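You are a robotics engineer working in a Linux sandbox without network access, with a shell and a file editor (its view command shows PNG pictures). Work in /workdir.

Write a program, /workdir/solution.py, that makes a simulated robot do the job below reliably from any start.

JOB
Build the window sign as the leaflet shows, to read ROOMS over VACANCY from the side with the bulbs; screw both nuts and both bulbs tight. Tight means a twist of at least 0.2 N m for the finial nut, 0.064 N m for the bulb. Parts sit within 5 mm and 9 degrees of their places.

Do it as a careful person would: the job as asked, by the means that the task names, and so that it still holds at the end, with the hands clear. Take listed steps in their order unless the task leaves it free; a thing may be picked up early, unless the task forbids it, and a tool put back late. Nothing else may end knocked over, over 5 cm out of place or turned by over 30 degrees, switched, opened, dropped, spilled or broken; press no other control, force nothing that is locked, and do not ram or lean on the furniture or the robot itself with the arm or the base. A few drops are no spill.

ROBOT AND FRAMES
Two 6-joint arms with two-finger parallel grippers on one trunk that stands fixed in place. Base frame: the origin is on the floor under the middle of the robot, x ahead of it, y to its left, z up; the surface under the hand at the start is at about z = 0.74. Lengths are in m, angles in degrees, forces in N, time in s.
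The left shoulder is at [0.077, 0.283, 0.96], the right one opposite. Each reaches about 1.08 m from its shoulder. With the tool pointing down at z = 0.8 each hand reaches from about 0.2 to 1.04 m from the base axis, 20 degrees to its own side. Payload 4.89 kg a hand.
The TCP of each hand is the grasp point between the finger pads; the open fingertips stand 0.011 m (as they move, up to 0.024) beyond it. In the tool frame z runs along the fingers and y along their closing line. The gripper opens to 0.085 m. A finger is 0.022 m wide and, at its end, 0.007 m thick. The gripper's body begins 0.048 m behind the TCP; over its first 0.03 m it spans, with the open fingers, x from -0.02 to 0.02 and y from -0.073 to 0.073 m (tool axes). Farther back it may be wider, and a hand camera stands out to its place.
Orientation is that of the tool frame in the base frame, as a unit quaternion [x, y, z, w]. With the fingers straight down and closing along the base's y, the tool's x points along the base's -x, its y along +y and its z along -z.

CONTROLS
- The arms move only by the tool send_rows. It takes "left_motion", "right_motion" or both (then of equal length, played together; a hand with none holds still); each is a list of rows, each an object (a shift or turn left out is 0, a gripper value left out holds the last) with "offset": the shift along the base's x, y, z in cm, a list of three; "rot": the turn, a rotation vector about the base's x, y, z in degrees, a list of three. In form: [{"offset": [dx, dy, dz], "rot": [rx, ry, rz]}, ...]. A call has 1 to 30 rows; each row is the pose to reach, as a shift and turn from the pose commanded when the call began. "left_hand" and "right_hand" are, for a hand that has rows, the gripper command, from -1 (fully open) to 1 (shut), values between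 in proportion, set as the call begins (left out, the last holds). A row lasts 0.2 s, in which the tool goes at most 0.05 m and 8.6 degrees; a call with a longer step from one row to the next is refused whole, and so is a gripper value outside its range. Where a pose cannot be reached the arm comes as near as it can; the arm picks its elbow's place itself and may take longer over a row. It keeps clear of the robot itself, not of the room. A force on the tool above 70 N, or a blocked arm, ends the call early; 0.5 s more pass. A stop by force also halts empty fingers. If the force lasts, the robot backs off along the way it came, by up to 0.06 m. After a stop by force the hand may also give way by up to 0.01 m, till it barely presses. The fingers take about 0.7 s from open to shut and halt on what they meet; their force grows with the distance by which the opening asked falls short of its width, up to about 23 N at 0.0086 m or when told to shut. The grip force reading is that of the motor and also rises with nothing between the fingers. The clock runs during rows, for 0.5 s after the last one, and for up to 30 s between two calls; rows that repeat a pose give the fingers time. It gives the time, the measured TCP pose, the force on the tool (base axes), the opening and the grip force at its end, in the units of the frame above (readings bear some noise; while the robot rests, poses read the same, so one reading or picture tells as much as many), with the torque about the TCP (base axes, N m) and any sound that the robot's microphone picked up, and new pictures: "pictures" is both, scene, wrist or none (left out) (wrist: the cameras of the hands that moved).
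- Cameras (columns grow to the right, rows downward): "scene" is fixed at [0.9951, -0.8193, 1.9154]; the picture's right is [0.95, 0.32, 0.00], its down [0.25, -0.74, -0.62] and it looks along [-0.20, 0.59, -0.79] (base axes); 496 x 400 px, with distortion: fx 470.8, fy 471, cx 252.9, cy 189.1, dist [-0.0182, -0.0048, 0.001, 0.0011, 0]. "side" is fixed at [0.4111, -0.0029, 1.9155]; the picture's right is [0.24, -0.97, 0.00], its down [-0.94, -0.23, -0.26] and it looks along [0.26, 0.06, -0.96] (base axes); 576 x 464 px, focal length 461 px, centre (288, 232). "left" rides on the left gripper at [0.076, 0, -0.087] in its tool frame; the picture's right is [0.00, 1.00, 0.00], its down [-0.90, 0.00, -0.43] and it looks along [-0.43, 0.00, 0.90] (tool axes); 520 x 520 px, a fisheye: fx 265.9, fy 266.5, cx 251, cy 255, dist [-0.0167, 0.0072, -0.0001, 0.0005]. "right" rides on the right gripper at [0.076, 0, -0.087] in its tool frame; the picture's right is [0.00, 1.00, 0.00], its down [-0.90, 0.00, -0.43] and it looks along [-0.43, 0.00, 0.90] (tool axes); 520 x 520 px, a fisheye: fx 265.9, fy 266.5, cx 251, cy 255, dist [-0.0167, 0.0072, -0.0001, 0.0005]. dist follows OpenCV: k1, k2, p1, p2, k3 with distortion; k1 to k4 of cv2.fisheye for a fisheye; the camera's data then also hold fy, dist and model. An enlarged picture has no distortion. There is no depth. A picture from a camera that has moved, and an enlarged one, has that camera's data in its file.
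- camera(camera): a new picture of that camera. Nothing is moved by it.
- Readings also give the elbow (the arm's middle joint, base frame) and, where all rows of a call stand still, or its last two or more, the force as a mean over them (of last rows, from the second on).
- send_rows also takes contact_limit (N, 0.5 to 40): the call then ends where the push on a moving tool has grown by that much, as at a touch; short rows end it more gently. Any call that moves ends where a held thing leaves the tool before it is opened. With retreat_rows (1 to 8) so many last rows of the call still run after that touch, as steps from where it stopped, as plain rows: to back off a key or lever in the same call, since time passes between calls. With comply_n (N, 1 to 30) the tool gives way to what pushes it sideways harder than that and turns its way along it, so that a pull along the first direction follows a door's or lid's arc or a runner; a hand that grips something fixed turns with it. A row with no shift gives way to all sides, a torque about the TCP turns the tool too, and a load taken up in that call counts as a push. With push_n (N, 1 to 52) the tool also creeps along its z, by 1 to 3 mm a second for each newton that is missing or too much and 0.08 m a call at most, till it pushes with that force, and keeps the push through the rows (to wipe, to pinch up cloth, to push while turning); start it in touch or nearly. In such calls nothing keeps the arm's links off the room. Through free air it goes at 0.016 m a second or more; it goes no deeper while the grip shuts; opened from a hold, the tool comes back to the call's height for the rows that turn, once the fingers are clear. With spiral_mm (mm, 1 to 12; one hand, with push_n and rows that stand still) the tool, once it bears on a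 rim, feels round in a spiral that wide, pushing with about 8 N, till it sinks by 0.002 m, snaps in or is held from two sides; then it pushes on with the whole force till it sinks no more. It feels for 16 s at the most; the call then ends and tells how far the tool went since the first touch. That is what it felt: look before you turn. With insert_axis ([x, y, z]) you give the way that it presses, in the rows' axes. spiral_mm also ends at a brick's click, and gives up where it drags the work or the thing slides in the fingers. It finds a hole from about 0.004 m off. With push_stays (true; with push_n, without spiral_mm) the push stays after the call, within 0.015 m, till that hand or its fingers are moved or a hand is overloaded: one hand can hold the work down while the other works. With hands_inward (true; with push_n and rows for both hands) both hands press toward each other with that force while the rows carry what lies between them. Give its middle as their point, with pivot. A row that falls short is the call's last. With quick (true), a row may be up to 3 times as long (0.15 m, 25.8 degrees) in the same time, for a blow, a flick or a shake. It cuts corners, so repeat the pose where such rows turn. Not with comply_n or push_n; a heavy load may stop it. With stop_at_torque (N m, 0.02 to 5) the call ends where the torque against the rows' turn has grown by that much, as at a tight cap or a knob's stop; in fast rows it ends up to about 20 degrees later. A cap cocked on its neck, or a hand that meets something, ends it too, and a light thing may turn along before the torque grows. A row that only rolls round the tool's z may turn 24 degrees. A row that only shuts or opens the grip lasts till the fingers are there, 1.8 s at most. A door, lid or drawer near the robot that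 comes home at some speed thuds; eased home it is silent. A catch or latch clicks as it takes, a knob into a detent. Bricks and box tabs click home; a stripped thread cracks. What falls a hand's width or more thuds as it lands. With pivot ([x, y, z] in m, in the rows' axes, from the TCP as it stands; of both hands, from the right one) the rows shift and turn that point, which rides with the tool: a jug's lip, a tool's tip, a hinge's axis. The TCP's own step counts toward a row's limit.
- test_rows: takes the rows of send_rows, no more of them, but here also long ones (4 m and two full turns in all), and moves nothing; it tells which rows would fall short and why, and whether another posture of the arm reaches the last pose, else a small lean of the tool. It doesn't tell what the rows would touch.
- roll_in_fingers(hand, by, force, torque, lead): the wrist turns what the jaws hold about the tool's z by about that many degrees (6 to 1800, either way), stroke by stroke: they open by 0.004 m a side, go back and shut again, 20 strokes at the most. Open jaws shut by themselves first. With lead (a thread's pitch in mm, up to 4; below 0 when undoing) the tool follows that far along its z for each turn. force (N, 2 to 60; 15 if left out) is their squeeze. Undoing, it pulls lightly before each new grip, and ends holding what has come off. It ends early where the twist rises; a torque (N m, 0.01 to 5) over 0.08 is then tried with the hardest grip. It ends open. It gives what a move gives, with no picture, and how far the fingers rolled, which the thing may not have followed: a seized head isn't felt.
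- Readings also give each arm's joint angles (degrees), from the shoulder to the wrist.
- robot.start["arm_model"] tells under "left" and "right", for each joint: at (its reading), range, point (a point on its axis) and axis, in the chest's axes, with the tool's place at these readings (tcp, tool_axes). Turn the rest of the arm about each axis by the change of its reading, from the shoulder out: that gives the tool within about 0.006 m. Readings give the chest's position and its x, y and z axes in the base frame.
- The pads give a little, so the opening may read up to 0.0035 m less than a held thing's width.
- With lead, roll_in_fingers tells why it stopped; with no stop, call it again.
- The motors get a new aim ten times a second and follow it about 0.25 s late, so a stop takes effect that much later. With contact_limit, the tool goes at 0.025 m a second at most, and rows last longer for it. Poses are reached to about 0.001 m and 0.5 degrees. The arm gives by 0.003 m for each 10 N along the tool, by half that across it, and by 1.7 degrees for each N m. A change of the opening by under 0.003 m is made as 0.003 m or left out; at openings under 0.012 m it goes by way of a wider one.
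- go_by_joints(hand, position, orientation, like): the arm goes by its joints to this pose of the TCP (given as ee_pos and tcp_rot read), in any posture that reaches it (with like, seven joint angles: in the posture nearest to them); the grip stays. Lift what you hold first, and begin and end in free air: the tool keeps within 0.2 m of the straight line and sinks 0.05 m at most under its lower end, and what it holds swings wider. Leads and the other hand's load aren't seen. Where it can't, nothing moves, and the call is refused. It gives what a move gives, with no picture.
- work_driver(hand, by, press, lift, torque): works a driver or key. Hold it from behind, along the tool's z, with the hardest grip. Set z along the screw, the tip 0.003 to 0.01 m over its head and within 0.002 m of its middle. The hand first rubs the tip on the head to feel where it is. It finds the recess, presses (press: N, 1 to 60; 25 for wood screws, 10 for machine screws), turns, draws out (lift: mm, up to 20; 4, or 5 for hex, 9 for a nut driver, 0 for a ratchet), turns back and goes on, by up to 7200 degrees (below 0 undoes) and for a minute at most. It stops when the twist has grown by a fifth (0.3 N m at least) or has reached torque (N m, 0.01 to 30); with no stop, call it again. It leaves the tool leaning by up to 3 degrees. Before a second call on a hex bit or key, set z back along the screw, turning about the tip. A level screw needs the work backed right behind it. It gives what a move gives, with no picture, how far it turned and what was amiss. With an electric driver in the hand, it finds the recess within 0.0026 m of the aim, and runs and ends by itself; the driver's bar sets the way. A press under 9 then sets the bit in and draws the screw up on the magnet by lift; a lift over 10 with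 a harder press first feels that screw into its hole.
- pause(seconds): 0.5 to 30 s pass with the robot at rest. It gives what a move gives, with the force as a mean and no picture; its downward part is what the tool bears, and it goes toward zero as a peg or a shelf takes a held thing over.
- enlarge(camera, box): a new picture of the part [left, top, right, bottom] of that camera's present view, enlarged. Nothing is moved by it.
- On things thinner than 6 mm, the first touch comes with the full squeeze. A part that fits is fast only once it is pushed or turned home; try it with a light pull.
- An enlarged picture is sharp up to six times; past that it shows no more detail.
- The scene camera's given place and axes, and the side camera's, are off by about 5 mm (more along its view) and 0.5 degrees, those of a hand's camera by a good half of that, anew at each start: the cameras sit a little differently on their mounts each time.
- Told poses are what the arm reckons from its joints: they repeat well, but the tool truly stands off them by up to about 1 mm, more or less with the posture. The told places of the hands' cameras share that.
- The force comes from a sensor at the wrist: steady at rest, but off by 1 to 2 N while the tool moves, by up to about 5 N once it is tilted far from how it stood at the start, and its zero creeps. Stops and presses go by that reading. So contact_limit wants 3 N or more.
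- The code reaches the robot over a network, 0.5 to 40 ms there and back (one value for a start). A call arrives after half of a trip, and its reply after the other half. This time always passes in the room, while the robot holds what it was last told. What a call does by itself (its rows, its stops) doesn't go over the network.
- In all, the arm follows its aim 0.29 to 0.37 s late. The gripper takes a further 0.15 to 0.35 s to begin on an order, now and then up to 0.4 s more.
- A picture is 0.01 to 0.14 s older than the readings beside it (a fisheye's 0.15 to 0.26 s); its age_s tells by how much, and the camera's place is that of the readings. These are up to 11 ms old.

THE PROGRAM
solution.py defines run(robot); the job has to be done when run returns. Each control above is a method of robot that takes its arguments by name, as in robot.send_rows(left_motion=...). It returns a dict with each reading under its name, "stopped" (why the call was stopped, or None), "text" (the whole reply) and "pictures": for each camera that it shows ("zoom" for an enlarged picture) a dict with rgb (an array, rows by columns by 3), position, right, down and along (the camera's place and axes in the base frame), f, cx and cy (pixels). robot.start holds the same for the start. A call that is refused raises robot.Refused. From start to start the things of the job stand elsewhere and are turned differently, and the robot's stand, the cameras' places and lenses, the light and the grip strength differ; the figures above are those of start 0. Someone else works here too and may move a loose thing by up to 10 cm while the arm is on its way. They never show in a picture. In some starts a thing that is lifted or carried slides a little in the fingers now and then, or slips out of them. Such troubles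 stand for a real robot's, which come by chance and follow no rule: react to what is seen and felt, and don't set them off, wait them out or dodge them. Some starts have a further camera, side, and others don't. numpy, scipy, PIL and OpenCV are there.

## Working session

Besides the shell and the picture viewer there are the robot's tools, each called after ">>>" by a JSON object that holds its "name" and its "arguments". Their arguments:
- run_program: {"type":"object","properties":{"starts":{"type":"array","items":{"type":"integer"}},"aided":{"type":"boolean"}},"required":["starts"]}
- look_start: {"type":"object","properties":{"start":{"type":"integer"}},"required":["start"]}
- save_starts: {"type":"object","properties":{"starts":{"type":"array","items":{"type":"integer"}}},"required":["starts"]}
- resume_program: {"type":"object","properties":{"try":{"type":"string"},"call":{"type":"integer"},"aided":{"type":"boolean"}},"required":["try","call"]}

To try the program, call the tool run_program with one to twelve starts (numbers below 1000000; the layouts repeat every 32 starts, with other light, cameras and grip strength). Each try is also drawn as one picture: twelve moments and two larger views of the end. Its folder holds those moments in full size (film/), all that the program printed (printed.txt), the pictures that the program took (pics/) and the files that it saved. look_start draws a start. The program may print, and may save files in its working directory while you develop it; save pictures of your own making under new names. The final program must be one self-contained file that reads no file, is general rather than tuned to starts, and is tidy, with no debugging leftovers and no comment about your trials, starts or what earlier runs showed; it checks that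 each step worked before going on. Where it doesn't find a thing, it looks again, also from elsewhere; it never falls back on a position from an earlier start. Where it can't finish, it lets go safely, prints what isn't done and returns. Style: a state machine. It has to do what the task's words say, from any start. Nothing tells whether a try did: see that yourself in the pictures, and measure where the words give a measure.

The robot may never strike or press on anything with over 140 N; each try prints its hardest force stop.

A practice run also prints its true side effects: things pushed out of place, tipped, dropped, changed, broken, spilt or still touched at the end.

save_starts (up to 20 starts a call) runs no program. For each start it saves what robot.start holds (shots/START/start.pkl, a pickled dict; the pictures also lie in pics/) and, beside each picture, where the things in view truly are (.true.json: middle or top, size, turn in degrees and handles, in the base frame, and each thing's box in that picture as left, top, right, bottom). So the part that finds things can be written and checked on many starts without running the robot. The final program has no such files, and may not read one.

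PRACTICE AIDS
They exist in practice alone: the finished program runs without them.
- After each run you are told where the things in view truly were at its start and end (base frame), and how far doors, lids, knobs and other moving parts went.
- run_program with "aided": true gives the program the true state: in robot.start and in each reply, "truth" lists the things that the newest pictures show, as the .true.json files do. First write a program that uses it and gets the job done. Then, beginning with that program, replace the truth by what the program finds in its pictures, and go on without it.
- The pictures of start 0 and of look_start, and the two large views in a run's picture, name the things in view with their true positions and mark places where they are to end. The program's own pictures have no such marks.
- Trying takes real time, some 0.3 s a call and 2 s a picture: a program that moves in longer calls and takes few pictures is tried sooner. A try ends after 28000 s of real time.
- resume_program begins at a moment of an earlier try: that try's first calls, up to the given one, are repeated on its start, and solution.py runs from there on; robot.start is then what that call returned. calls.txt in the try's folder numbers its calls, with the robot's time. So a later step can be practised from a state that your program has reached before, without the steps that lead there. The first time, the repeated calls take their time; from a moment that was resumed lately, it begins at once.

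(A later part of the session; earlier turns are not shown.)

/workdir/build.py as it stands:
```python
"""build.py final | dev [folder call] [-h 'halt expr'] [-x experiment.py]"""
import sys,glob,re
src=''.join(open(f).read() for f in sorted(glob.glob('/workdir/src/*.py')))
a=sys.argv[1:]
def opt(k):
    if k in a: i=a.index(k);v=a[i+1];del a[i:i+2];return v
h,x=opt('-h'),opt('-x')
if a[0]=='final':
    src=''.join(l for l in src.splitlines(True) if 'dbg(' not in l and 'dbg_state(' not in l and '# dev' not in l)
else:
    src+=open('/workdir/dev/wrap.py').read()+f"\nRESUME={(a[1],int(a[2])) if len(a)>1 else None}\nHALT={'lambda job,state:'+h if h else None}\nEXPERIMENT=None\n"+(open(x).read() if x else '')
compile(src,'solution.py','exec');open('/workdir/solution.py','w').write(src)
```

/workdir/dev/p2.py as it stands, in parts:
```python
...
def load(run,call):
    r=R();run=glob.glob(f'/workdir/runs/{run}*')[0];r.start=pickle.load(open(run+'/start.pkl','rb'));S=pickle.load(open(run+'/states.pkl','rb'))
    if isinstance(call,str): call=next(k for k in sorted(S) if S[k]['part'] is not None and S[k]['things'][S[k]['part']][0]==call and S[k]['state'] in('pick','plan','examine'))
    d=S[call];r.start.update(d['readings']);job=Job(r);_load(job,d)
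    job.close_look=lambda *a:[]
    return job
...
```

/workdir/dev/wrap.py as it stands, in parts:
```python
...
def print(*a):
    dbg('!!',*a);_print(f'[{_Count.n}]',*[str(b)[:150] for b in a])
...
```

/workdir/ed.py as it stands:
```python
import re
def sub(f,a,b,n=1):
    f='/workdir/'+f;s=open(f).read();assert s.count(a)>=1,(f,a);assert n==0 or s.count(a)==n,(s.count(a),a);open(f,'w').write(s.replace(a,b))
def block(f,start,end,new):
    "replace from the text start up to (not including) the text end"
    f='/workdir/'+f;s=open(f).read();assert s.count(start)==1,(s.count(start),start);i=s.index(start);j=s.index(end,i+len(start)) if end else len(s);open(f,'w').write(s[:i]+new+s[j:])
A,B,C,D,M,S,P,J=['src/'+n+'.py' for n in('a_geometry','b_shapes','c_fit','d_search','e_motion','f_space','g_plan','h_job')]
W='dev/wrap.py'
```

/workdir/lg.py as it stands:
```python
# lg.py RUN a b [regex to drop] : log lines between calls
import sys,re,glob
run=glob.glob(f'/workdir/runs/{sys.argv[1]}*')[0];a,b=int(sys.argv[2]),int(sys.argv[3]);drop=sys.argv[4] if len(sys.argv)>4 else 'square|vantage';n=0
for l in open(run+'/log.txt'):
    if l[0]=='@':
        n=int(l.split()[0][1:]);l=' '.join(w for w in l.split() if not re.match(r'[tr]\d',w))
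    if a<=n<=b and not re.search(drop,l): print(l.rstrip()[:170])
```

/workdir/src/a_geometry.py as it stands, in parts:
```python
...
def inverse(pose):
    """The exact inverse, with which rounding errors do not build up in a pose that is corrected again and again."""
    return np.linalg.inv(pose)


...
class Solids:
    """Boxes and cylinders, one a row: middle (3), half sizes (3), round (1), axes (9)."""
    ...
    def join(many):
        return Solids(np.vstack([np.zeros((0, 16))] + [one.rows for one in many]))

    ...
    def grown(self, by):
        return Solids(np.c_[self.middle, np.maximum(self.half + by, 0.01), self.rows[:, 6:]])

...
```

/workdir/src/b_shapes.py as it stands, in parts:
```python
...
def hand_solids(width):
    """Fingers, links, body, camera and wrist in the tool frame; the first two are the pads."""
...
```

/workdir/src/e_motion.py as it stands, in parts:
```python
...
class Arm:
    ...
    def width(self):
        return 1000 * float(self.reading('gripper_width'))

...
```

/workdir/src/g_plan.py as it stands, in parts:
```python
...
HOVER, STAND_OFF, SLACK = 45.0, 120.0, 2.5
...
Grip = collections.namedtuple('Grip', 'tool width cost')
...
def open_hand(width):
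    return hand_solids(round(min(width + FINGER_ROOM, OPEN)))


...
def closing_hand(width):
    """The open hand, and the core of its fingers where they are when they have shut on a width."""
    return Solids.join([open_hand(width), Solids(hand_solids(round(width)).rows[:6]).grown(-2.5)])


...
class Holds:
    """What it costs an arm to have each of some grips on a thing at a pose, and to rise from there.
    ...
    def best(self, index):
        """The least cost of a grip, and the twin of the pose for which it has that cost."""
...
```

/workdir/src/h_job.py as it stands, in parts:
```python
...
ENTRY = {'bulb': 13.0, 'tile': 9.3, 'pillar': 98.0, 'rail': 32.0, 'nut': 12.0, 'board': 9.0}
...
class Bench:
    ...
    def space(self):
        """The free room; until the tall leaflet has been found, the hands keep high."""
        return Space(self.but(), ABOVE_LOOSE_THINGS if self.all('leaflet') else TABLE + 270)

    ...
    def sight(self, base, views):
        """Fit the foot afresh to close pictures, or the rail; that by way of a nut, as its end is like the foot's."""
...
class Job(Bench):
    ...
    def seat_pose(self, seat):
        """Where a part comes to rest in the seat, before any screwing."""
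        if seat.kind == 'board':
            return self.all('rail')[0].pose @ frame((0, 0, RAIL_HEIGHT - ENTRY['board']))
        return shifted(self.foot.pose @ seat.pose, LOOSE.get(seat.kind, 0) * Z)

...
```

```bash
cd /workdir && sed -n 1,60p src/f_space.py; grep -n "span" src/e_motion.py; grep -n "def hand_solids" -A22 src/*.py | cut -c1-170; cat dev/p2.py | head -30; ls runs/047_start88 | grep pkl | tr '\n' ' ' | cut -c1-900
```

```text
# ---------------------------------------------------------------- room to move

AMPLE = 30.0
ABOVE_LOOSE_THINGS = TABLE + 100.0
SHELF_AND_CHEST = Solids([Solids.row((900, -2000, 1330), (2000, 2000, 2000)),
                          Solids.row((-200, -420, 0), (150, 420, 980))])


class Space:
    """The room that these things, the furniture and the other arm leave to an arm."""

    def __init__(self, things, floor=ABOVE_LOOSE_THINGS):
        self.floor, self.balls = floor, functools.cache(Arm.balls)
        self.solids = solids_of(things)
        self.points = np.vstack([np.zeros((1, 3))] + [thing.hull for thing in things])
        self.tree = cKDTree(self.points)
        self.wall = max([1130.0] + [thing.middle[0] + 60 for thing in things])

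    def gap(self, body, pose):
        """The distance from the things to these solids, which ride on the pose."""
        low, high = body.corners.min(0) - AMPLE, body.corners.max(0) + AMPLE
        local = carry(inverse(pose), self.points)
        near = local[((local > low) & (local < high)).all(1)]
        if not len(near):
            return AMPLE
        around = self.solids.near(carry(pose, (low + high) / 2), length(high - low) / 2)
        return min(body.distance(near).min(), around.distance(carry(pose, body.corners)).min(), AMPLE)

    def room(self, arm, tool, body, floor=TABLE):
        """The least distance of the arm and of the body that rides on its tool; below zero out of reach."""
        posture = arm.solve(tool)
        if posture is None:
            return -AMPLE
        joints, corners = posture[2], carry(tool, body.corners)
        links = np.vstack([np.linspace(a, b, 6) for a, b in zip(joints, joints[1:])])
        middles, radii = self.balls(arm.other)
        clear = min(links[:, 2].min() - TABLE, SHELF_AND_CHEST.distance(links).min(), self.tree.query(links)[0].min(),
                    (cdist(links, middles) - radii).min()) - 65
        clear = min(clear, corners[:, 2].min() - floor, self.wall - corners[:, 0].max(), corners[:, 0].min() - 200,
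                    (cdist(corners, middles) - radii).min())
        return clear if clear < 0 else min(clear, self.gap(body, tool))

    def route(self, arm, goal):
        """Poses that lead up from where the hand is, across, and down to the goal; None if there is no free way."""
        body, ends = arm.body, (arm.aim, goal)
        needed = min([self.room(arm, pose, body) for pose in ends] + [8.0]) - 2.0

        def free(one, two, floor=TABLE, margin=needed):
            return all(self.room(arm, pose, body, floor) > margin for pose in arm.straight(one, two, 20.0))

        def lifted(pose, extra, share=1.0):
            return shifted(pose, share * max(self.floor + extra - carry(pose, body.corners)[:, 2].min(), 0) * Z)

        def risen(pose):
            ups = (lifted(pose, 20, share) for share in (1, 0.7, 0.4))
            return next((up for up in ups if arm.solve(up) and free(pose, up)), pose)

        def aloft(up, extra, inward):
            way = unit((arm.shoulder - up[:3, 3]) * (1, 1, 0))
            for aside, bearing in [(0, 0), *itertools.product((40, 90), (0, 45, -45, 90, -90, 180))]:
32:        self.load, self.grasp, self.span, self.slid, self.likeness = None, None, 0.0, False, 1.0
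54:        return self.width > 0.6 * self.span
58:        self.load, self.grasp, self.span, self.slid, self.likeness = load, inverse(tool), self.width, False, 1.0
79:        span = np.hypot(wrist[0], wrist[1])
80:        if span < 260:
82:        bearing = np.arctan2(wrist[1], wrist[0]) + np.arcsin(self.side * WRIST_OFFSET / span)
src/b_shapes.py:237:def hand_solids(width):
src/b_shapes.py-238-    """Fingers, links, body, camera and wrist in the tool frame; the first two are the pads."""
src/b_shapes.py-239-    tip, gap = tip_reach(width), width / 2
src/b_shapes.py-240-    sided = [((-11, gap, tip - 37.5), (11, gap + 7, tip)),
src/b_shapes.py-241-             ((-8, gap + 7, tip - 40), (8, gap + 14.5, tip - 6.5)),
src/b_shapes.py-242-             ((-16, gap + 0.5, tip - 56), (16, gap + 30, tip - 37.5)),
src/b_shapes.py-243-             ((-19.5, min(gap, 10), -96), (19.5, 66 + width / 12, tip - 56 - (85 - width) / 6)),
src/b_shapes.py-244-             ((-19.5, gap + 0.5, -70), (19.5, gap + 42 - width / 7, tip - 50))]
src/b_shapes.py-245-    rows = [Solids.row(np.multiply(low, (1, side, 1)), np.multiply(high, (1, side, 1)))
src/b_shapes.py-246-            for low, high in sided for side in (-1, 1)]
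src/b_shapes.py-247-    rows += [Solids.row((-19, -41, -105), (19, 41, -48)), Solids.row((-55, -14, -121), (-30, 14, -82)),
src/b_shapes.py-248-             Solids.row((-41, -41, -312), (41, 41, -100), True), Solids.row((35, -15, -124), (98, 15, -81))]
src/b_shapes.py-249-    return Solids(rows)
src/b_shapes.py-250-
src/b_shapes.py-251-
import sys;sys.path.insert(0,'/workdir')
from dv import *
import dv
src=open('/workdir/dev/wrap.py').read();exec(src[src.index('def _load'):src.index('_STATES={}')])
class R: pass
def load(run,call):
    r=R();run=glob.glob(f'/workdir/runs/{run}*')[0];r.start=pickle.load(open(run+'/start.pkl','rb'));S=pickle.load(open(run+'/states.pkl','rb'))
    if isinstance(call,str): call=next(k for k in sorted(S) if S[k]['part'] is not None and S[k]['things'][S[k]['part']][0]==call and S[k]['state'] in('pick','plan','examine'))
    d=S[call];r.start.update(d['readings']);job=Job(r);_load(job,d)
    job.close_look=lambda *a:[]
    return job
def show(job):
    t=time.time()
    try: st=job.plan().__name__
    except Setback as e: st=str(e)
    m=job.move
    s=f'{st} {time.time()-t:.0f}s '
    if st=='pick': s+=f'{job.part.kind} {m.arm.name[0]} w{m.grip.width:.0f} c{m.cost:.0f} seat={job.seat} lean {length(yaw_and_lean(m.start@m.grip.tool)[1]):.0f}'+(f'>{length(yaw_and_lean(m.goal@m.grip.tool)[1]):.0f} tilt>{tilt_of(m.goal):.0f}' if m.goal is not None else ' across')
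    return st,s
if __name__=='__main__':
    for k in PINCHES: t=time.time();print(k,len(grips(k)),round(time.time()-t,1),end='; ')
    print()
    job=load('024_start35',456);print(show(job)[1])
    rng=np.random.default_rng(int(sys.argv[2]))
    for kind in sys.argv[3:]:
        for rest in rests_of(kind)+([resting('tile',180*X)] if kind=='tile' else []):
            job=load(sys.argv[1],kind);part=job.part
            for _ in range(200):
                pose=frame((rng.uniform(520,950),rng.uniform(-450,450),0),turn(rng.uniform(0,360)*Z))@rest
                if Space(job.but(part)).gap(part.shape.solids,pose)>0.5: break
start.pkl states.pkl 
```

```bash
cd /workdir && cp -r src keep/src_047 && cat > dev/t_pinch.py <<'E'
from p2 import *
def test(run,calls):
    for c in calls:
        job=load(run,c);arm=next(a for a in job.arms if a.load);part=arm.load
        held=[Grip(inverse(arm.grasp),arm.span,0)]
        if not job.seat: continue
        cost,goal=Holds(arm,part.kind,job.seat_pose(job.seat),held,job.space(),ENTRY[part.kind]+20,SLACK/2).best(0)
        yield c,str(job.seat),round(arm.span,1),round(float(cost),1)
if __name__=='__main__':
    out={}
    for run in sorted(glob.glob('/workdir/runs/047_*')+glob.glob('/workdir/runs/045_*')):
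        S=pickle.load(open(run+'/states.pkl','rb'));name=os.path.basename(run)
        calls=[k for k in sorted(S) if S[k]['state'] in('approach',)]
        for r in test(name,calls): out[name,r[0]]=r[1:]
    pickle.dump(out,open(sys.argv[1],'wb'));print(len(out),sum(v[2]==np.inf for v in out.values()))
E
cd dev && time python t_pinch.py /tmp/before.pkl; cd .. && python - <<'E'
from ed import *
sub(P,'''    """The open hand, and the core of its fingers where they are when they have shut on a width."""
    return Solids.join([open_hand(width), Solids(hand_solids(round(width)).rows[:6]).grown(-2.5)])''','''    """The open hand, and the core of its fingers where they would pinch anything else of this width."""
    return Solids.join([open_hand(width), Solids(hand_solids(round(width) - 3).rows[:6]).grown(-2.5)])''')
E
cd dev && python t_pinch.py /tmp/after.pkl && python - <<'E'
import pickle
a,b=(pickle.load(open(f'/tmp/{n}.pkl','rb')) for n in('before','after'))
for k in a:
    if a[k]!=b[k] and (b[k][2]>1e9 or abs(a[k][2]-b[k][2])>3): print(k,a[k],b[k])
print(sum(a[k]!=b[k] for k in a))
E
```

```text
256 0
256 2
('045_start18', 434) ('right pillar', 19.9, 17.3) ('right pillar', 19.9, 21.8)
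('045_start18', 465) ('left pillar', 20.4, 24.2) ('left pillar', 20.4, 27.5)
('045_start18', 538) ('right nut', 26.4, 5.3) ('right nut', 26.4, 9.7)
('045_start18', 617) ('left nut', 26.4, 5.4) ('left nut', 26.4, 9.9)
('045_start24', 479) ('right pillar', 20.9, 16.9) ('right pillar', 20.9, 21.4)
('045_start24', 511) ('left pillar', 20.9, 46.7) ('left pillar', 20.9, 50.8)
('045_start24', 553) ('rail', 32.0, 3.7) ('rail', 32.0, 7.8)
('045_start24', 587) ('right nut', 25.6, 5.6) ('right nut', 25.6, 10.0)
('045_start48', 455) ('left pillar', 20.9, 15.9) ('left pillar', 20.9, 20.4)
('045_start48', 484) ('right pillar', 19.9, 17.2) ('right pillar', 19.9, 21.7)
('045_start48', 526) ('rail', 31.9, 1.6) ('rail', 31.9, 5.6)
('045_start48', 554) ('right nut', 26.4, 5.1) ('right nut', 26.4, 9.5)
('045_start48', 631) ('left nut', 26.4, 5.3) ('left nut', 26.4, 9.7)
('045_start49', 481) ('right pillar', 20.8, 23.8) ('right pillar', 20.8, 28.3)
('045_start49', 516) ('left pillar', 20.0, 24.2) ('left pillar', 20.0, 28.6)
('045_start49', 624) ('right nut', 25.6, 8.5) ('right nut', 25.6, 12.9)
('045_start49', 724) ('left nut', 26.8, 4.4) ('left nut', 26.8, 8.9)
('045_start50', 413) ('right pillar', 20.1, 17.9) ('right pillar', 20.1, 22.4)
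('045_start50', 485) ('rail', 31.9, 1.6) ('rail', 31.9, 5.9)
('045_start50', 518) ('right nut', 25.7, 5.6) ('right nut', 25.7, 9.9)
('045_start50', 597) ('left nut', 25.7, 4.9) ('left nut', 25.7, 9.3)
('045_start51', 483) ('right pillar', 20.7, 15.7) ('right pillar', 20.7, 20.0)
('045_start51', 517) ('left pillar', 19.9, 26.3) ('left pillar', 19.9, 30.5)
('045_start51', 593) ('rail', 31.9, 1.7) ('rail', 31.9, 5.1)
('045_start51', 625) ('right nut', 25.5, 5.4) ('right nut', 25.5, 9.8)
('045_start56', 495) ('left pillar', 20.8, 17.4) ('left pillar', 20.8, 21.1)
('045_start56', 534) ('right pillar', 20.0, 30.9) ('right pillar', 20.0, 35.4)
('045_start56', 565) ('right pillar', 20.0, 30.7) ('right pillar', 20.0, 35.1)
('045_start56', 645) ('right nut', 26.5, 4.6) ('right nut', 26.5, 9.0)
('045_start57', 446) ('right pillar', 20.7, 16.2) ('right pillar', 20.7, 20.6)
('045_start57', 477) ('left pillar', 20.4, 17.6) ('left pillar', 20.4, 22.1)
('045_start57', 519) ('rail', 31.8, 1.5) ('rail', 31.8, 5.8)
('045_start57', 645) ('left nut', 26.6, 3.5) ('left nut', 26.6, 7.9)
('047_start224', 470) ('right pillar', 20.0, 17.9) ('right pillar', 20.0, 22.4)
('047_start224', 546) ('rail', 32.0, 2.9) ('rail', 32.0, 7.3)
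('047_start224', 642) ('right nut', 25.6, 5.0) ('right nut', 25.6, 9.4)
('047_start226', 440) ('right pillar', 19.9, 16.4) ('right pillar', 19.9, 20.9)
('047_start226', 469) ('left pillar', 20.9, 15.8) ('left pillar', 20.9, 20.3)
('047_start226', 512) ('rail', 31.9, 1.8) ('rail', 31.9, 6.1)
('047_start226', 544) ('right nut', 26.9, 5.4) ('right nut', 26.9, 9.4)
('047_start226', 626) ('left nut', 26.4, 4.8) ('left nut', 26.4, 9.2)
('047_start229', 466) ('right pillar', 20.6, 22.4) ('right pillar', 20.6, 26.9)
('047_start229', 505) ('left pillar', 20.6, 50.2) ('left pillar', 20.6, 54.0)
('047_start229', 583) ('right nut', 26.9, 3.4) ('right nut', 26.9, 7.9)
('047_start229', 667) ('left nut', 25.5, 5.4) ('left nut', 25.5, 9.8)
('047_start231', 487) ('right pillar', 20.8, 15.8) ('right pillar', 20.8, 20.3)
('047_start231', 516) ('left pillar', 20.5, 38.3) ('left pillar', 20.5, 42.4)
('047_start231', 604) ('right nut', 26.5, 4.0) ('right nut', 26.5, 8.4)
('047_start82', 412) ('right pillar', 20.7, 15.4) ('right pillar', 20.7, 19.9)
('047_start82', 443) ('left pillar', 19.9, 23.3) ('left pillar', 19.9, 27.7)
('047_start82', 523) ('right nut', 26.4, 5.2) ('right nut', 26.4, 9.6)
('047_start82', 603) ('left nut', 26.8, 4.1) ('left nut', 26.8, 8.6)
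('047_start83', 464) ('right pillar', 20.7, 15.8) ('right pillar', 20.7, 20.2)
('047_start83', 497) ('left pillar', 20.3, 26.7) ('left pillar', 20.3, 30.9)
('047_start83', 538) ('rail', 32.0, 1.6) ('rail', 32.0, 5.5)
('047_start83', 566) ('right nut', 25.7, 4.9) ('right nut', 25.7, 9.4)
('047_start85', 503) ('right pillar', 20.0, 17.7) ('right pillar', 20.0, 22.2)
('047_start85', 612) ('rail', 32.0, 1.3) ('rail', 32.0, 5.3)
('047_start85', 645) ('right nut', 26.8, 3.9) ('right nut', 26.8, 8.4)
('047_start88', 477) ('tile C', 13.5, 53.3) ('tile C', 13.5, inf)
('047_start88', 494) ('tile C', 13.5, 53.1) ('tile C', 13.5, inf)
('047_start88', 860) ('left pillar', 20.0, 18.1) ('left pillar', 20.0, 22.6)
('047_start88', 894) ('right pillar', 20.5, 31.2) ('right pillar', 20.5, 35.0)
('047_start88', 1038) ('rail', 32.0, 3.5) ('rail', 32.0, 7.9)
('047_start88', 1071) ('right nut', 25.5, 5.3) ('right nut', 25.5, 9.7)
79
real	0m9.387s
user	0m8.804s
sys	0m0.289s
```

```bash
cd /workdir && for s in 231 82 224 226 229 83 85; do python sm.py 047_start$s | cut -c1-170 | head -24; done; grep -h '^  off \|^  force ' runs/047_*/log.txt | cut -c1-120 | head -20
```

```text
== 047_start231 @777 p215 t2014 r1529 check_sign board 
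   @423 p124 plan tile | plan left None 27.98 pick (126.77,[-24.03 -17.96 0]) place [755 480 740] (30.00,[-15 25.98 0]) [-4 0 37.07]
   @508 p152 pick pillar | regard [-1 0.24 -0.81] [-0.32 -2.74 -0.2] 0.62 0.93 20.50
   @520 p156 insert pillar | lowered 99.44
        " | lowered 87.44
        " | lowered 13.84
        " | lowered 2.54
   @577 p171 insert rail | lowered 9.60
== 047_start82 @698 p203 t1741 r1405 check_sign board 
   @326 p100 insert tile V | lowered 8.37
   @448 p144 insert pillar | lowered 97.27
        " | lowered 85.27
   @527 p170 insert nut | lowered 5.89
== 047_start224 @833 p239 t2069 r1608 check_sign board 
   @240 p67 insert tile A | lowered 4.38
   @252 p70 deliver tile A | glance [-0.19 -0.11 6.14] [-0 0.14 0] 0.92 31.03 0.61
   @264 p75 insert tile A | peck 1 [-0.13 -1.21 -17.37] [0.37 0.18 0.03]
   @352 p108 insert tile V | lowered 4.35
   @364 p111 deliver tile V | glance [-1.28 0.34 3.15] [0 0.33 -0] 0.87 31.46 0.39
   @376 p116 insert tile V | peck 1 [0.33 -0.49 -15.15] [0.08 -0.03 0.01]
        " | lowered 3.18
   @546 p173 approach rail | !! approach: stopped in row 4 (left hand): the held thing left the tool; the commanded pose is now the measured one
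   @576 p183 plan rail | note plan B (left,32.00,False) 179.53
   @597 p187 hand_over rail | regard [-11.78 0.31 10.06] [-0.05 3.39 -0.32] 0.61 0.95 20.00
   @608 p189 approach rail | regard [16.25 0.04 4.45] [-0.01 -1.42 0.23] 0.64 0.98 32.00
   @798 p228 approach board | regard [-5.85 -0.15 3.61] [-0.05 0.81 -0.25] 0.66 0.86 8.00
   @800 p229 deliver board | glance [-1.02 0.39 -2.91] [-0.02 -0.97 -0] 0.98 30.33 0.37
   @812 p234 insert board | lowered 7.31
        " | lowered 2.51
== 047_start226 @737 p210 t2002 r1512 check_sign board 
   @135 p39 plan bulb | plan right None 73.74 pick (-88.93,[12.18 0.23 -0]) place [836.7 -210.99 753.72] (-30.00,[6.5 11.26 -0]) [-3.86 0 31.04]
   @516 p166 insert rail | lowered 8.67
   @642 p196 tighten nut | rolled 2990.00 2472.48 0.24 8.00 the twist at the wrist rose to the torque asked for 41.30 [-0.43 0.38 -0.24] (-14.82,[0.03 0.23 -
   @722 p205 insert board | lowered 3.81
== 047_start229 @763 p213 t1875 r1458 check_sign board 
   @204 p53 plan tile | plan left None 1.25 pick (-43.23,[0 -0 0]) place [632 -15 740] (-30.00,[0 -0 0]) [0 0 36]
   @204 p53 pick tile | regard [-0.1 -0.79 -0.84] [0.22 0.15 -0.13] 0.57 0.57 13.60
   @212 p55 deliver tile | glance [-1.12 0.12 -0.32] [0 0.76 0] 0.84 31.94 0.75
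   @272 p77 insert tile V | lowered 10.40
   @307 p88 insert tile A | lowered 4.14
   @342 p99 insert tile N | lowered 7.88
   @471 p143 insert pillar | lowered 99.16
        " | lowered 87.26
   @509 p154 insert pillar | lowered 2.34
   @587 p180 insert nut | lowered 1.53
== 047_start83 @736 p216 t1868 r1410 check_sign board 
   @138 p39 plan bulb | plan right None 60.60 pick (26.90,[-1.39 2.73 0]) place [650.99 -12.7 753.72] (120.00,[-1.73 -1 0]) [8 0 30]
   @405 p125 plan tile A | plan left None 29.53 pick (-126.97,[11.98 -9.02 0]) place [620 15 740] (0.00,[0 15 -0]) [-2.07 0 36.27]
== 047_start85 @822 p232 t2029 r1600 check_sign board 
   @246 p67 insert tile V | lowered 9.54
   @258 p70 deliver tile V | glance [-0.21 0.95 -0.37] [-0 0.26 0] 0.91 31.30 0.26
   @268 p75 insert tile V | peck 1 [0.76 -0.03 -16.09] [-0 -0.19 -0.04]
        " | lowered 9.76
   @280 p78 deliver tile V | glance [-0.58 0.88 -0.57] [-0 -0.03 0] 0.92 31.28 0.24
   @290 p83 insert tile V | peck 2 [0.67 -1.75 -15.6] [0.1 -0.1 0.2]
        " | lowered 9.25
   @302 p86 deliver tile V | glance [-0.78 0.84 -0.65] [-0 0.08 0] 0.90 31.38 0.12
   @312 p91 insert tile V | peck 3 [1.43 2.12 -15.92] [-0.17 0.31 0.23]
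        " | lowered 8.72
   @340 p100 approach tile Y | sight foot [0.93 4.46 -0.01] 0.09 0.65 738.89
   @344 p102 insert tile Y | lowered 2.43
   @380 p113 insert tile C | lowered 2.32
   @443 p135 insert tile C | lowered 8.00
   @507 p157 insert pillar | lowered 2.12
   @541 p168 insert pillar | lowered 100.37
        " | lowered 88.27
        " | lowered 46.57
   @564 p173 insert pillar | peck 1 [0.23 1.63 -108.55] [0.06 0.02 -0.28]
        " | lowered 101.70
        " | lowered 3.60
   @616 p188 insert rail | lowered 18.32
   @806 p227 insert board | lowered 3.38
  force [0.2 0 21.6]
  force [0.9 2.3 22.3]
```

```bash
cd /workdir && python lg.py 047_start85 225 350 'regard|refit|square|vantage' | cut -c1-150 | grep -v '^@.*\(choose\|deliver\|examine\)' | head -70; grep -n 'mount' runs/047_start85/log.txt | cut -c1-200; grep 'sight foot' runs/047_start85/log.txt | awk '{print $(NF-1)}' | tr '\n' ' '
```

```text
@226 p59 inspect tile A
  gauge tile A [-0.18 0.19 0.2] [-0.06 -0.11 0.1] 0.96
  read V [0 0 0] 0.54 0.12
@234 p63 plan tile V
  plan left tile V 2.91 pick (-49.11,[0 -0 0]) place [792.6 87.8 767.29] (-89.76,[-0.01 0.01 0]) [0 0 36]
@234 p63 pick tile V
  shut 13.60 [-0.1 -0.2 1] 22.00
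@242 p65 approach tile V
  sight foot [-0.89 -1.6 -0.09] -0.08 0.76 739.24
@246 p67 insert tile V
  sight foot [0.01 -2 -0.14] -0.04 0.67 739.10
  peck 0 [0.85 -2.09 -16.47] [0.02 0.17 0.08]
  lowered 9.54 [0.16 0.15] [0 0.13 -0.02] [0.2 -0.3 1.5] [0.02 0.01 0.04]
  height 9.56
  glance [-0.21 0.95 -0.37] [-0 0.26 0] 0.91 31.30 0.26
@264 p73 approach tile V
  sight foot [0.25 0.39 -0.05] 0.02 0.73 739.05
@268 p75 insert tile V
  sight foot [-0.15 -0.03 -0.12] 0.01 0.66 738.93
  peck 1 [0.76 -0.03 -16.09] [-0 -0.19 -0.04]
  lowered 9.76 [0.14 -0.13] [-0.03 -0.21 0] [-0.2 0.1 1.5] [0.01 -0.05 0.06]
  height 9.69
  glance [-0.58 0.88 -0.57] [-0 -0.03 0] 0.92 31.28 0.24
@286 p81 approach tile V
  sight foot [0.21 0.2 -0.01] -0.01 0.71 738.92
@290 p83 insert tile V
  sight foot [-0.1 -0.01 -0.06] -0.03 0.65 738.86
  peck 2 [0.67 -1.75 -15.6] [0.1 -0.1 0.2]
  lowered 9.25 [-0.19 -0.13] [0.11 -0.12 -0.01] [0 0.3 1.5] [-0.03 0 0.04]
  height 10.02
  glance [-0.78 0.84 -0.65] [-0 0.08 0] 0.90 31.38 0.12
@308 p89 approach tile V
  sight foot [-1.14 -0.68 0] -0.08 0.72 738.86
@312 p91 insert tile V
  sight foot [0.44 -0.04 0.04] -0.03 0.58 738.91
  peck 3 [1.43 2.12 -15.92] [-0.17 0.31 0.23]
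  lowered 8.72 [0.68 1.11] [0.11 0.31 0.19] [0.2 1.5 0.8] [0.15 0.03 0.01]
  lowered 0.72 [-0.72 1.31] [0.03 0.06 0.19] [1.6 1.8 1.4] [0.17 -0.06 0.01]
  height 1.31
@324 p94 inspect tile V
  gauge tile V [0.81 -0.3 0.28] [-0.22 0.08 0.28] 0.63
  read Y [0 0 0] 0.80 0.09
@331 p98 plan tile Y
  plan right tile Y 1.81 pick (8.81,[-0 0 0]) place [791.8 -186.07 766.94] (90.00,[-0.02 0.01 0]) [0 0 36]
@331 p98 pick tile Y
  shut 13.60 [1.1 -0.3 -0.3] 22.70
@340 p100 approach tile Y
  sight foot [0.93 4.46 -0.01] 0.09 0.65 738.89
@344 p102 insert tile Y
  sight foot [-0.06 -0.65 0.06] 0.08 0.71 738.95
  peck 0 [1.18 -1.06 -18.71] [0.09 -0.11 -0.01]
  lowered 2.43 [-0.6 0.21] [0.22 -0.05 0.01] [0.9 -1.1 2.4] [0.09 0.13 -0.03]
  height 1.34
5:  mount right [1.81 -0.9 0.37] [0.05 0.21 0.12] 11 [773.64 -46.95 739.25] -89.92 0.89
7:  mount left [2.05 -1.53 -7.37] [0.1 0.18 0.12] 11 [773.17 -47.83 739.23] -90.02 0.91
0.91 0.95 0.88 0.93 0.90 0.91 0.76 0.67 0.73 0.66 0.71 0.65 0.72 0.58 0.65 0.71 0.91 0.86 0.89 0.88 0.94 0.93 0.80 0.81 0.89 0.90 0.77 0.81 0.81 0.83 0.71 0.77 0.67 0.64 0.60 0.63 
```

```bash
cd /workdir && ls runs/047_start85 | grep sight | head -12 | tr '\n' ' '; python - <<'E'
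import cv2,glob,numpy as np
fs=sorted(glob.glob('/workdir/runs/047_start85/ov*sight.jpg'))
ims=[cv2.resize(cv2.imread(f),(640,640)) for f in (fs[4],fs[5],fs[6],fs[7])]
cv2.imwrite('/tmp/a.png',np.vstack([np.hstack(ims[:2]),np.hstack(ims[2:])]))
E
```

```text
ov0028sight.jpg ov0030sight.jpg ov0042sight.jpg ov0044sight.jpg ov0056sight.jpg ov0058sight.jpg ov0067sight.jpg ov0069sight.jpg ov0075sight.jpg ov0077sight.jpg ov0083sight.jpg ov0085sight.jpg 
```

View /tmp/a.png

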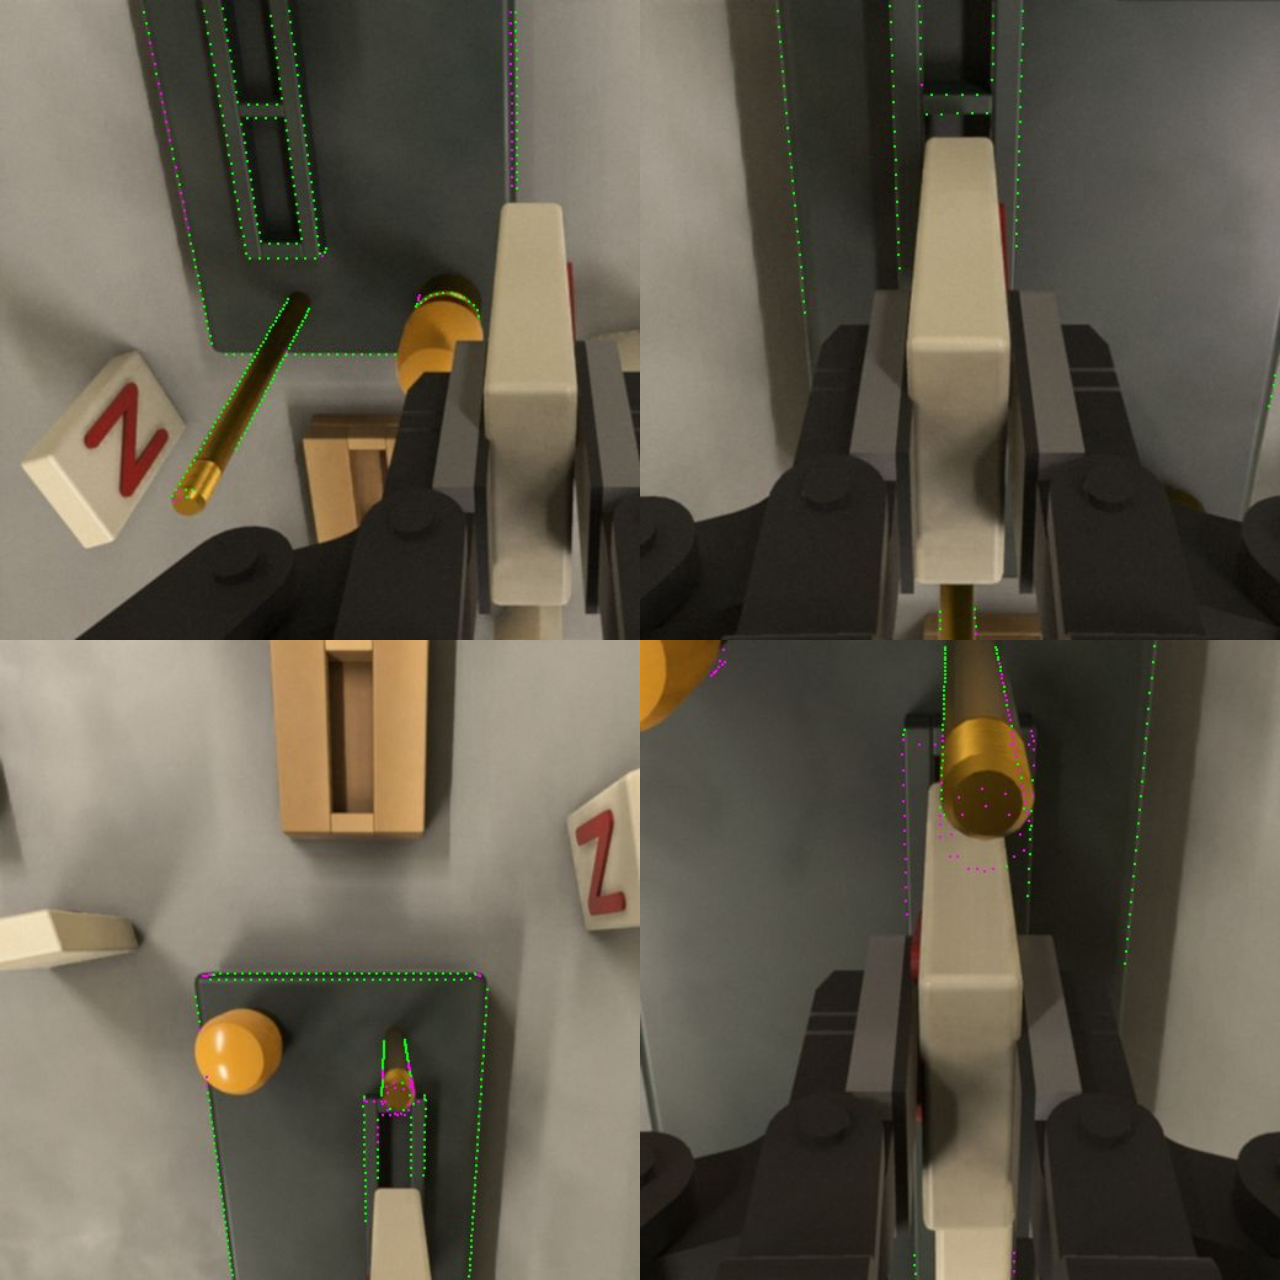

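```bash
cd /workdir && python build.py final && python dev/lint.py; awk 'length>120' solution.py | wc -l; grep -n 'dbg\|# dev\|INJECT\|truth\|open(\|pickle\|traceback' solution.py | head; wc -l solution.py; python -c "import ast;ast.parse(open('solution.py').read())"; sed -n 1,50p solution.py; grep -n '#' solution.py | cut -c1-170
```

```text
write-only attrs []
undefined set()
longest [(34, 'tighten'), (30, 'draw_out'), (29, 'route'), (25, 'regard'), (25, 'insert'), (25, 'deliver')]
no docstring ['foot_shape', 'board_shape', 'box', '__init__', '__init__', 'layer', '__init__']
0
2438:    def reopen(self, seat, pose):
2447:            self.reopen(seat, pose)
2455:                self.reopen(seat, pose)
2495 solution.py
"""Build the ROOMS / VACANCY window sign in the order of its leaflet.

Lengths are in millimetres and angles in degrees; poses are 4 x 4 matrices in the base frame.
Every thing is located by fitting a model of its edges to pictures of the hand cameras.
"""
import collections
import functools
import heapq
import itertools

import cv2
import numpy as np
from scipy import ndimage
from scipy.spatial import cKDTree
from scipy.spatial.distance import cdist
from scipy.spatial.transform import Rotation

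TABLE = 740.0
X, Y, Z = np.eye(3)


# ---------------------------------------------------------------- geometry

def turn(vector):
    return Rotation.from_rotvec(np.asarray(vector, float), degrees=True).as_matrix()


def turn_of(matrix):
    return Rotation.from_matrix(matrix[:3, :3]).as_rotvec(degrees=True)


def frame(at=(0, 0, 0), rot=None):
    pose = np.eye(4)
    pose[:3, 3] = at
    if rot is not None:
        pose[:3, :3] = rot
    return pose


def shifted(pose, by):
    return frame(pose[:3, 3] + by, pose[:3, :3])


def inverse(pose):
    """The exact inverse, with which rounding errors do not build up in a pose that is corrected again and again."""
    return np.linalg.inv(pose)


def carry(pose, points):
    """Points given in the pose's frame, in the frame that the pose is given in."""
22:# ---------------------------------------------------------------- geometry
150:# ---------------------------------------------------------------- models of the things
401:# ---------------------------------------------------------------- pictures and edge fitting
406:# Ranges of log(red / green), log(blue / green) and log(brightness), each counted from the grey of the table.
407:# Cream takes in a tile's lit, glaring and shaded faces and its red letter.
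583:# How far a guess may be off in each shift and turn: for a thing that rests level, and for one that lies any way.
665:# ---------------------------------------------------------------- finding things
669:SHOULDER, FARTHEST = np.array([77.0, 283.0]), 1020.0  # things are looked for only so far from the nearer shoulder
671:# How deep one kind may reach into the solids of another; the wooden holders are easily taken for each other.
707:# How each kind is looked for: as it is laid out, and then also as it may have fallen.
911:# ---------------------------------------------------------------- reading
985:# ---------------------------------------------------------------- the arms
990:COMPLIANCE = 0.4  # millimetres by which the arm gives to a newton
1152:# ---------------------------------------------------------------- room to move
1250:# ---------------------------------------------------------------- ways to hold things
1255:# Where the pads may close on each kind: a point, the closing line, the width there and a cost.
1268:# How far beyond such a point the fingertips may go, with a cost; and a pad in square millimetres, from its tip.
1432:# ---------------------------------------------------------------- the job
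1440:# Above its final place: where a part first meets its seat, and where it comes to rest before any screwing.
1444:# For screwing: the pitch, the most and the least torque to ask (N m), the fingertips' height and the part's width.
1448:# Patches of one arm's half of the table and the directions from which they are surveyed.
1454:# Sideways offsets of the attempts at a seat, along the pads and across them.
1462:# A step fails by a setback, or by a reckoning that is left with nothing to work on.
1533:    # Moving
1560:    # Looking
1794:    # Planning
1934:    # States
```

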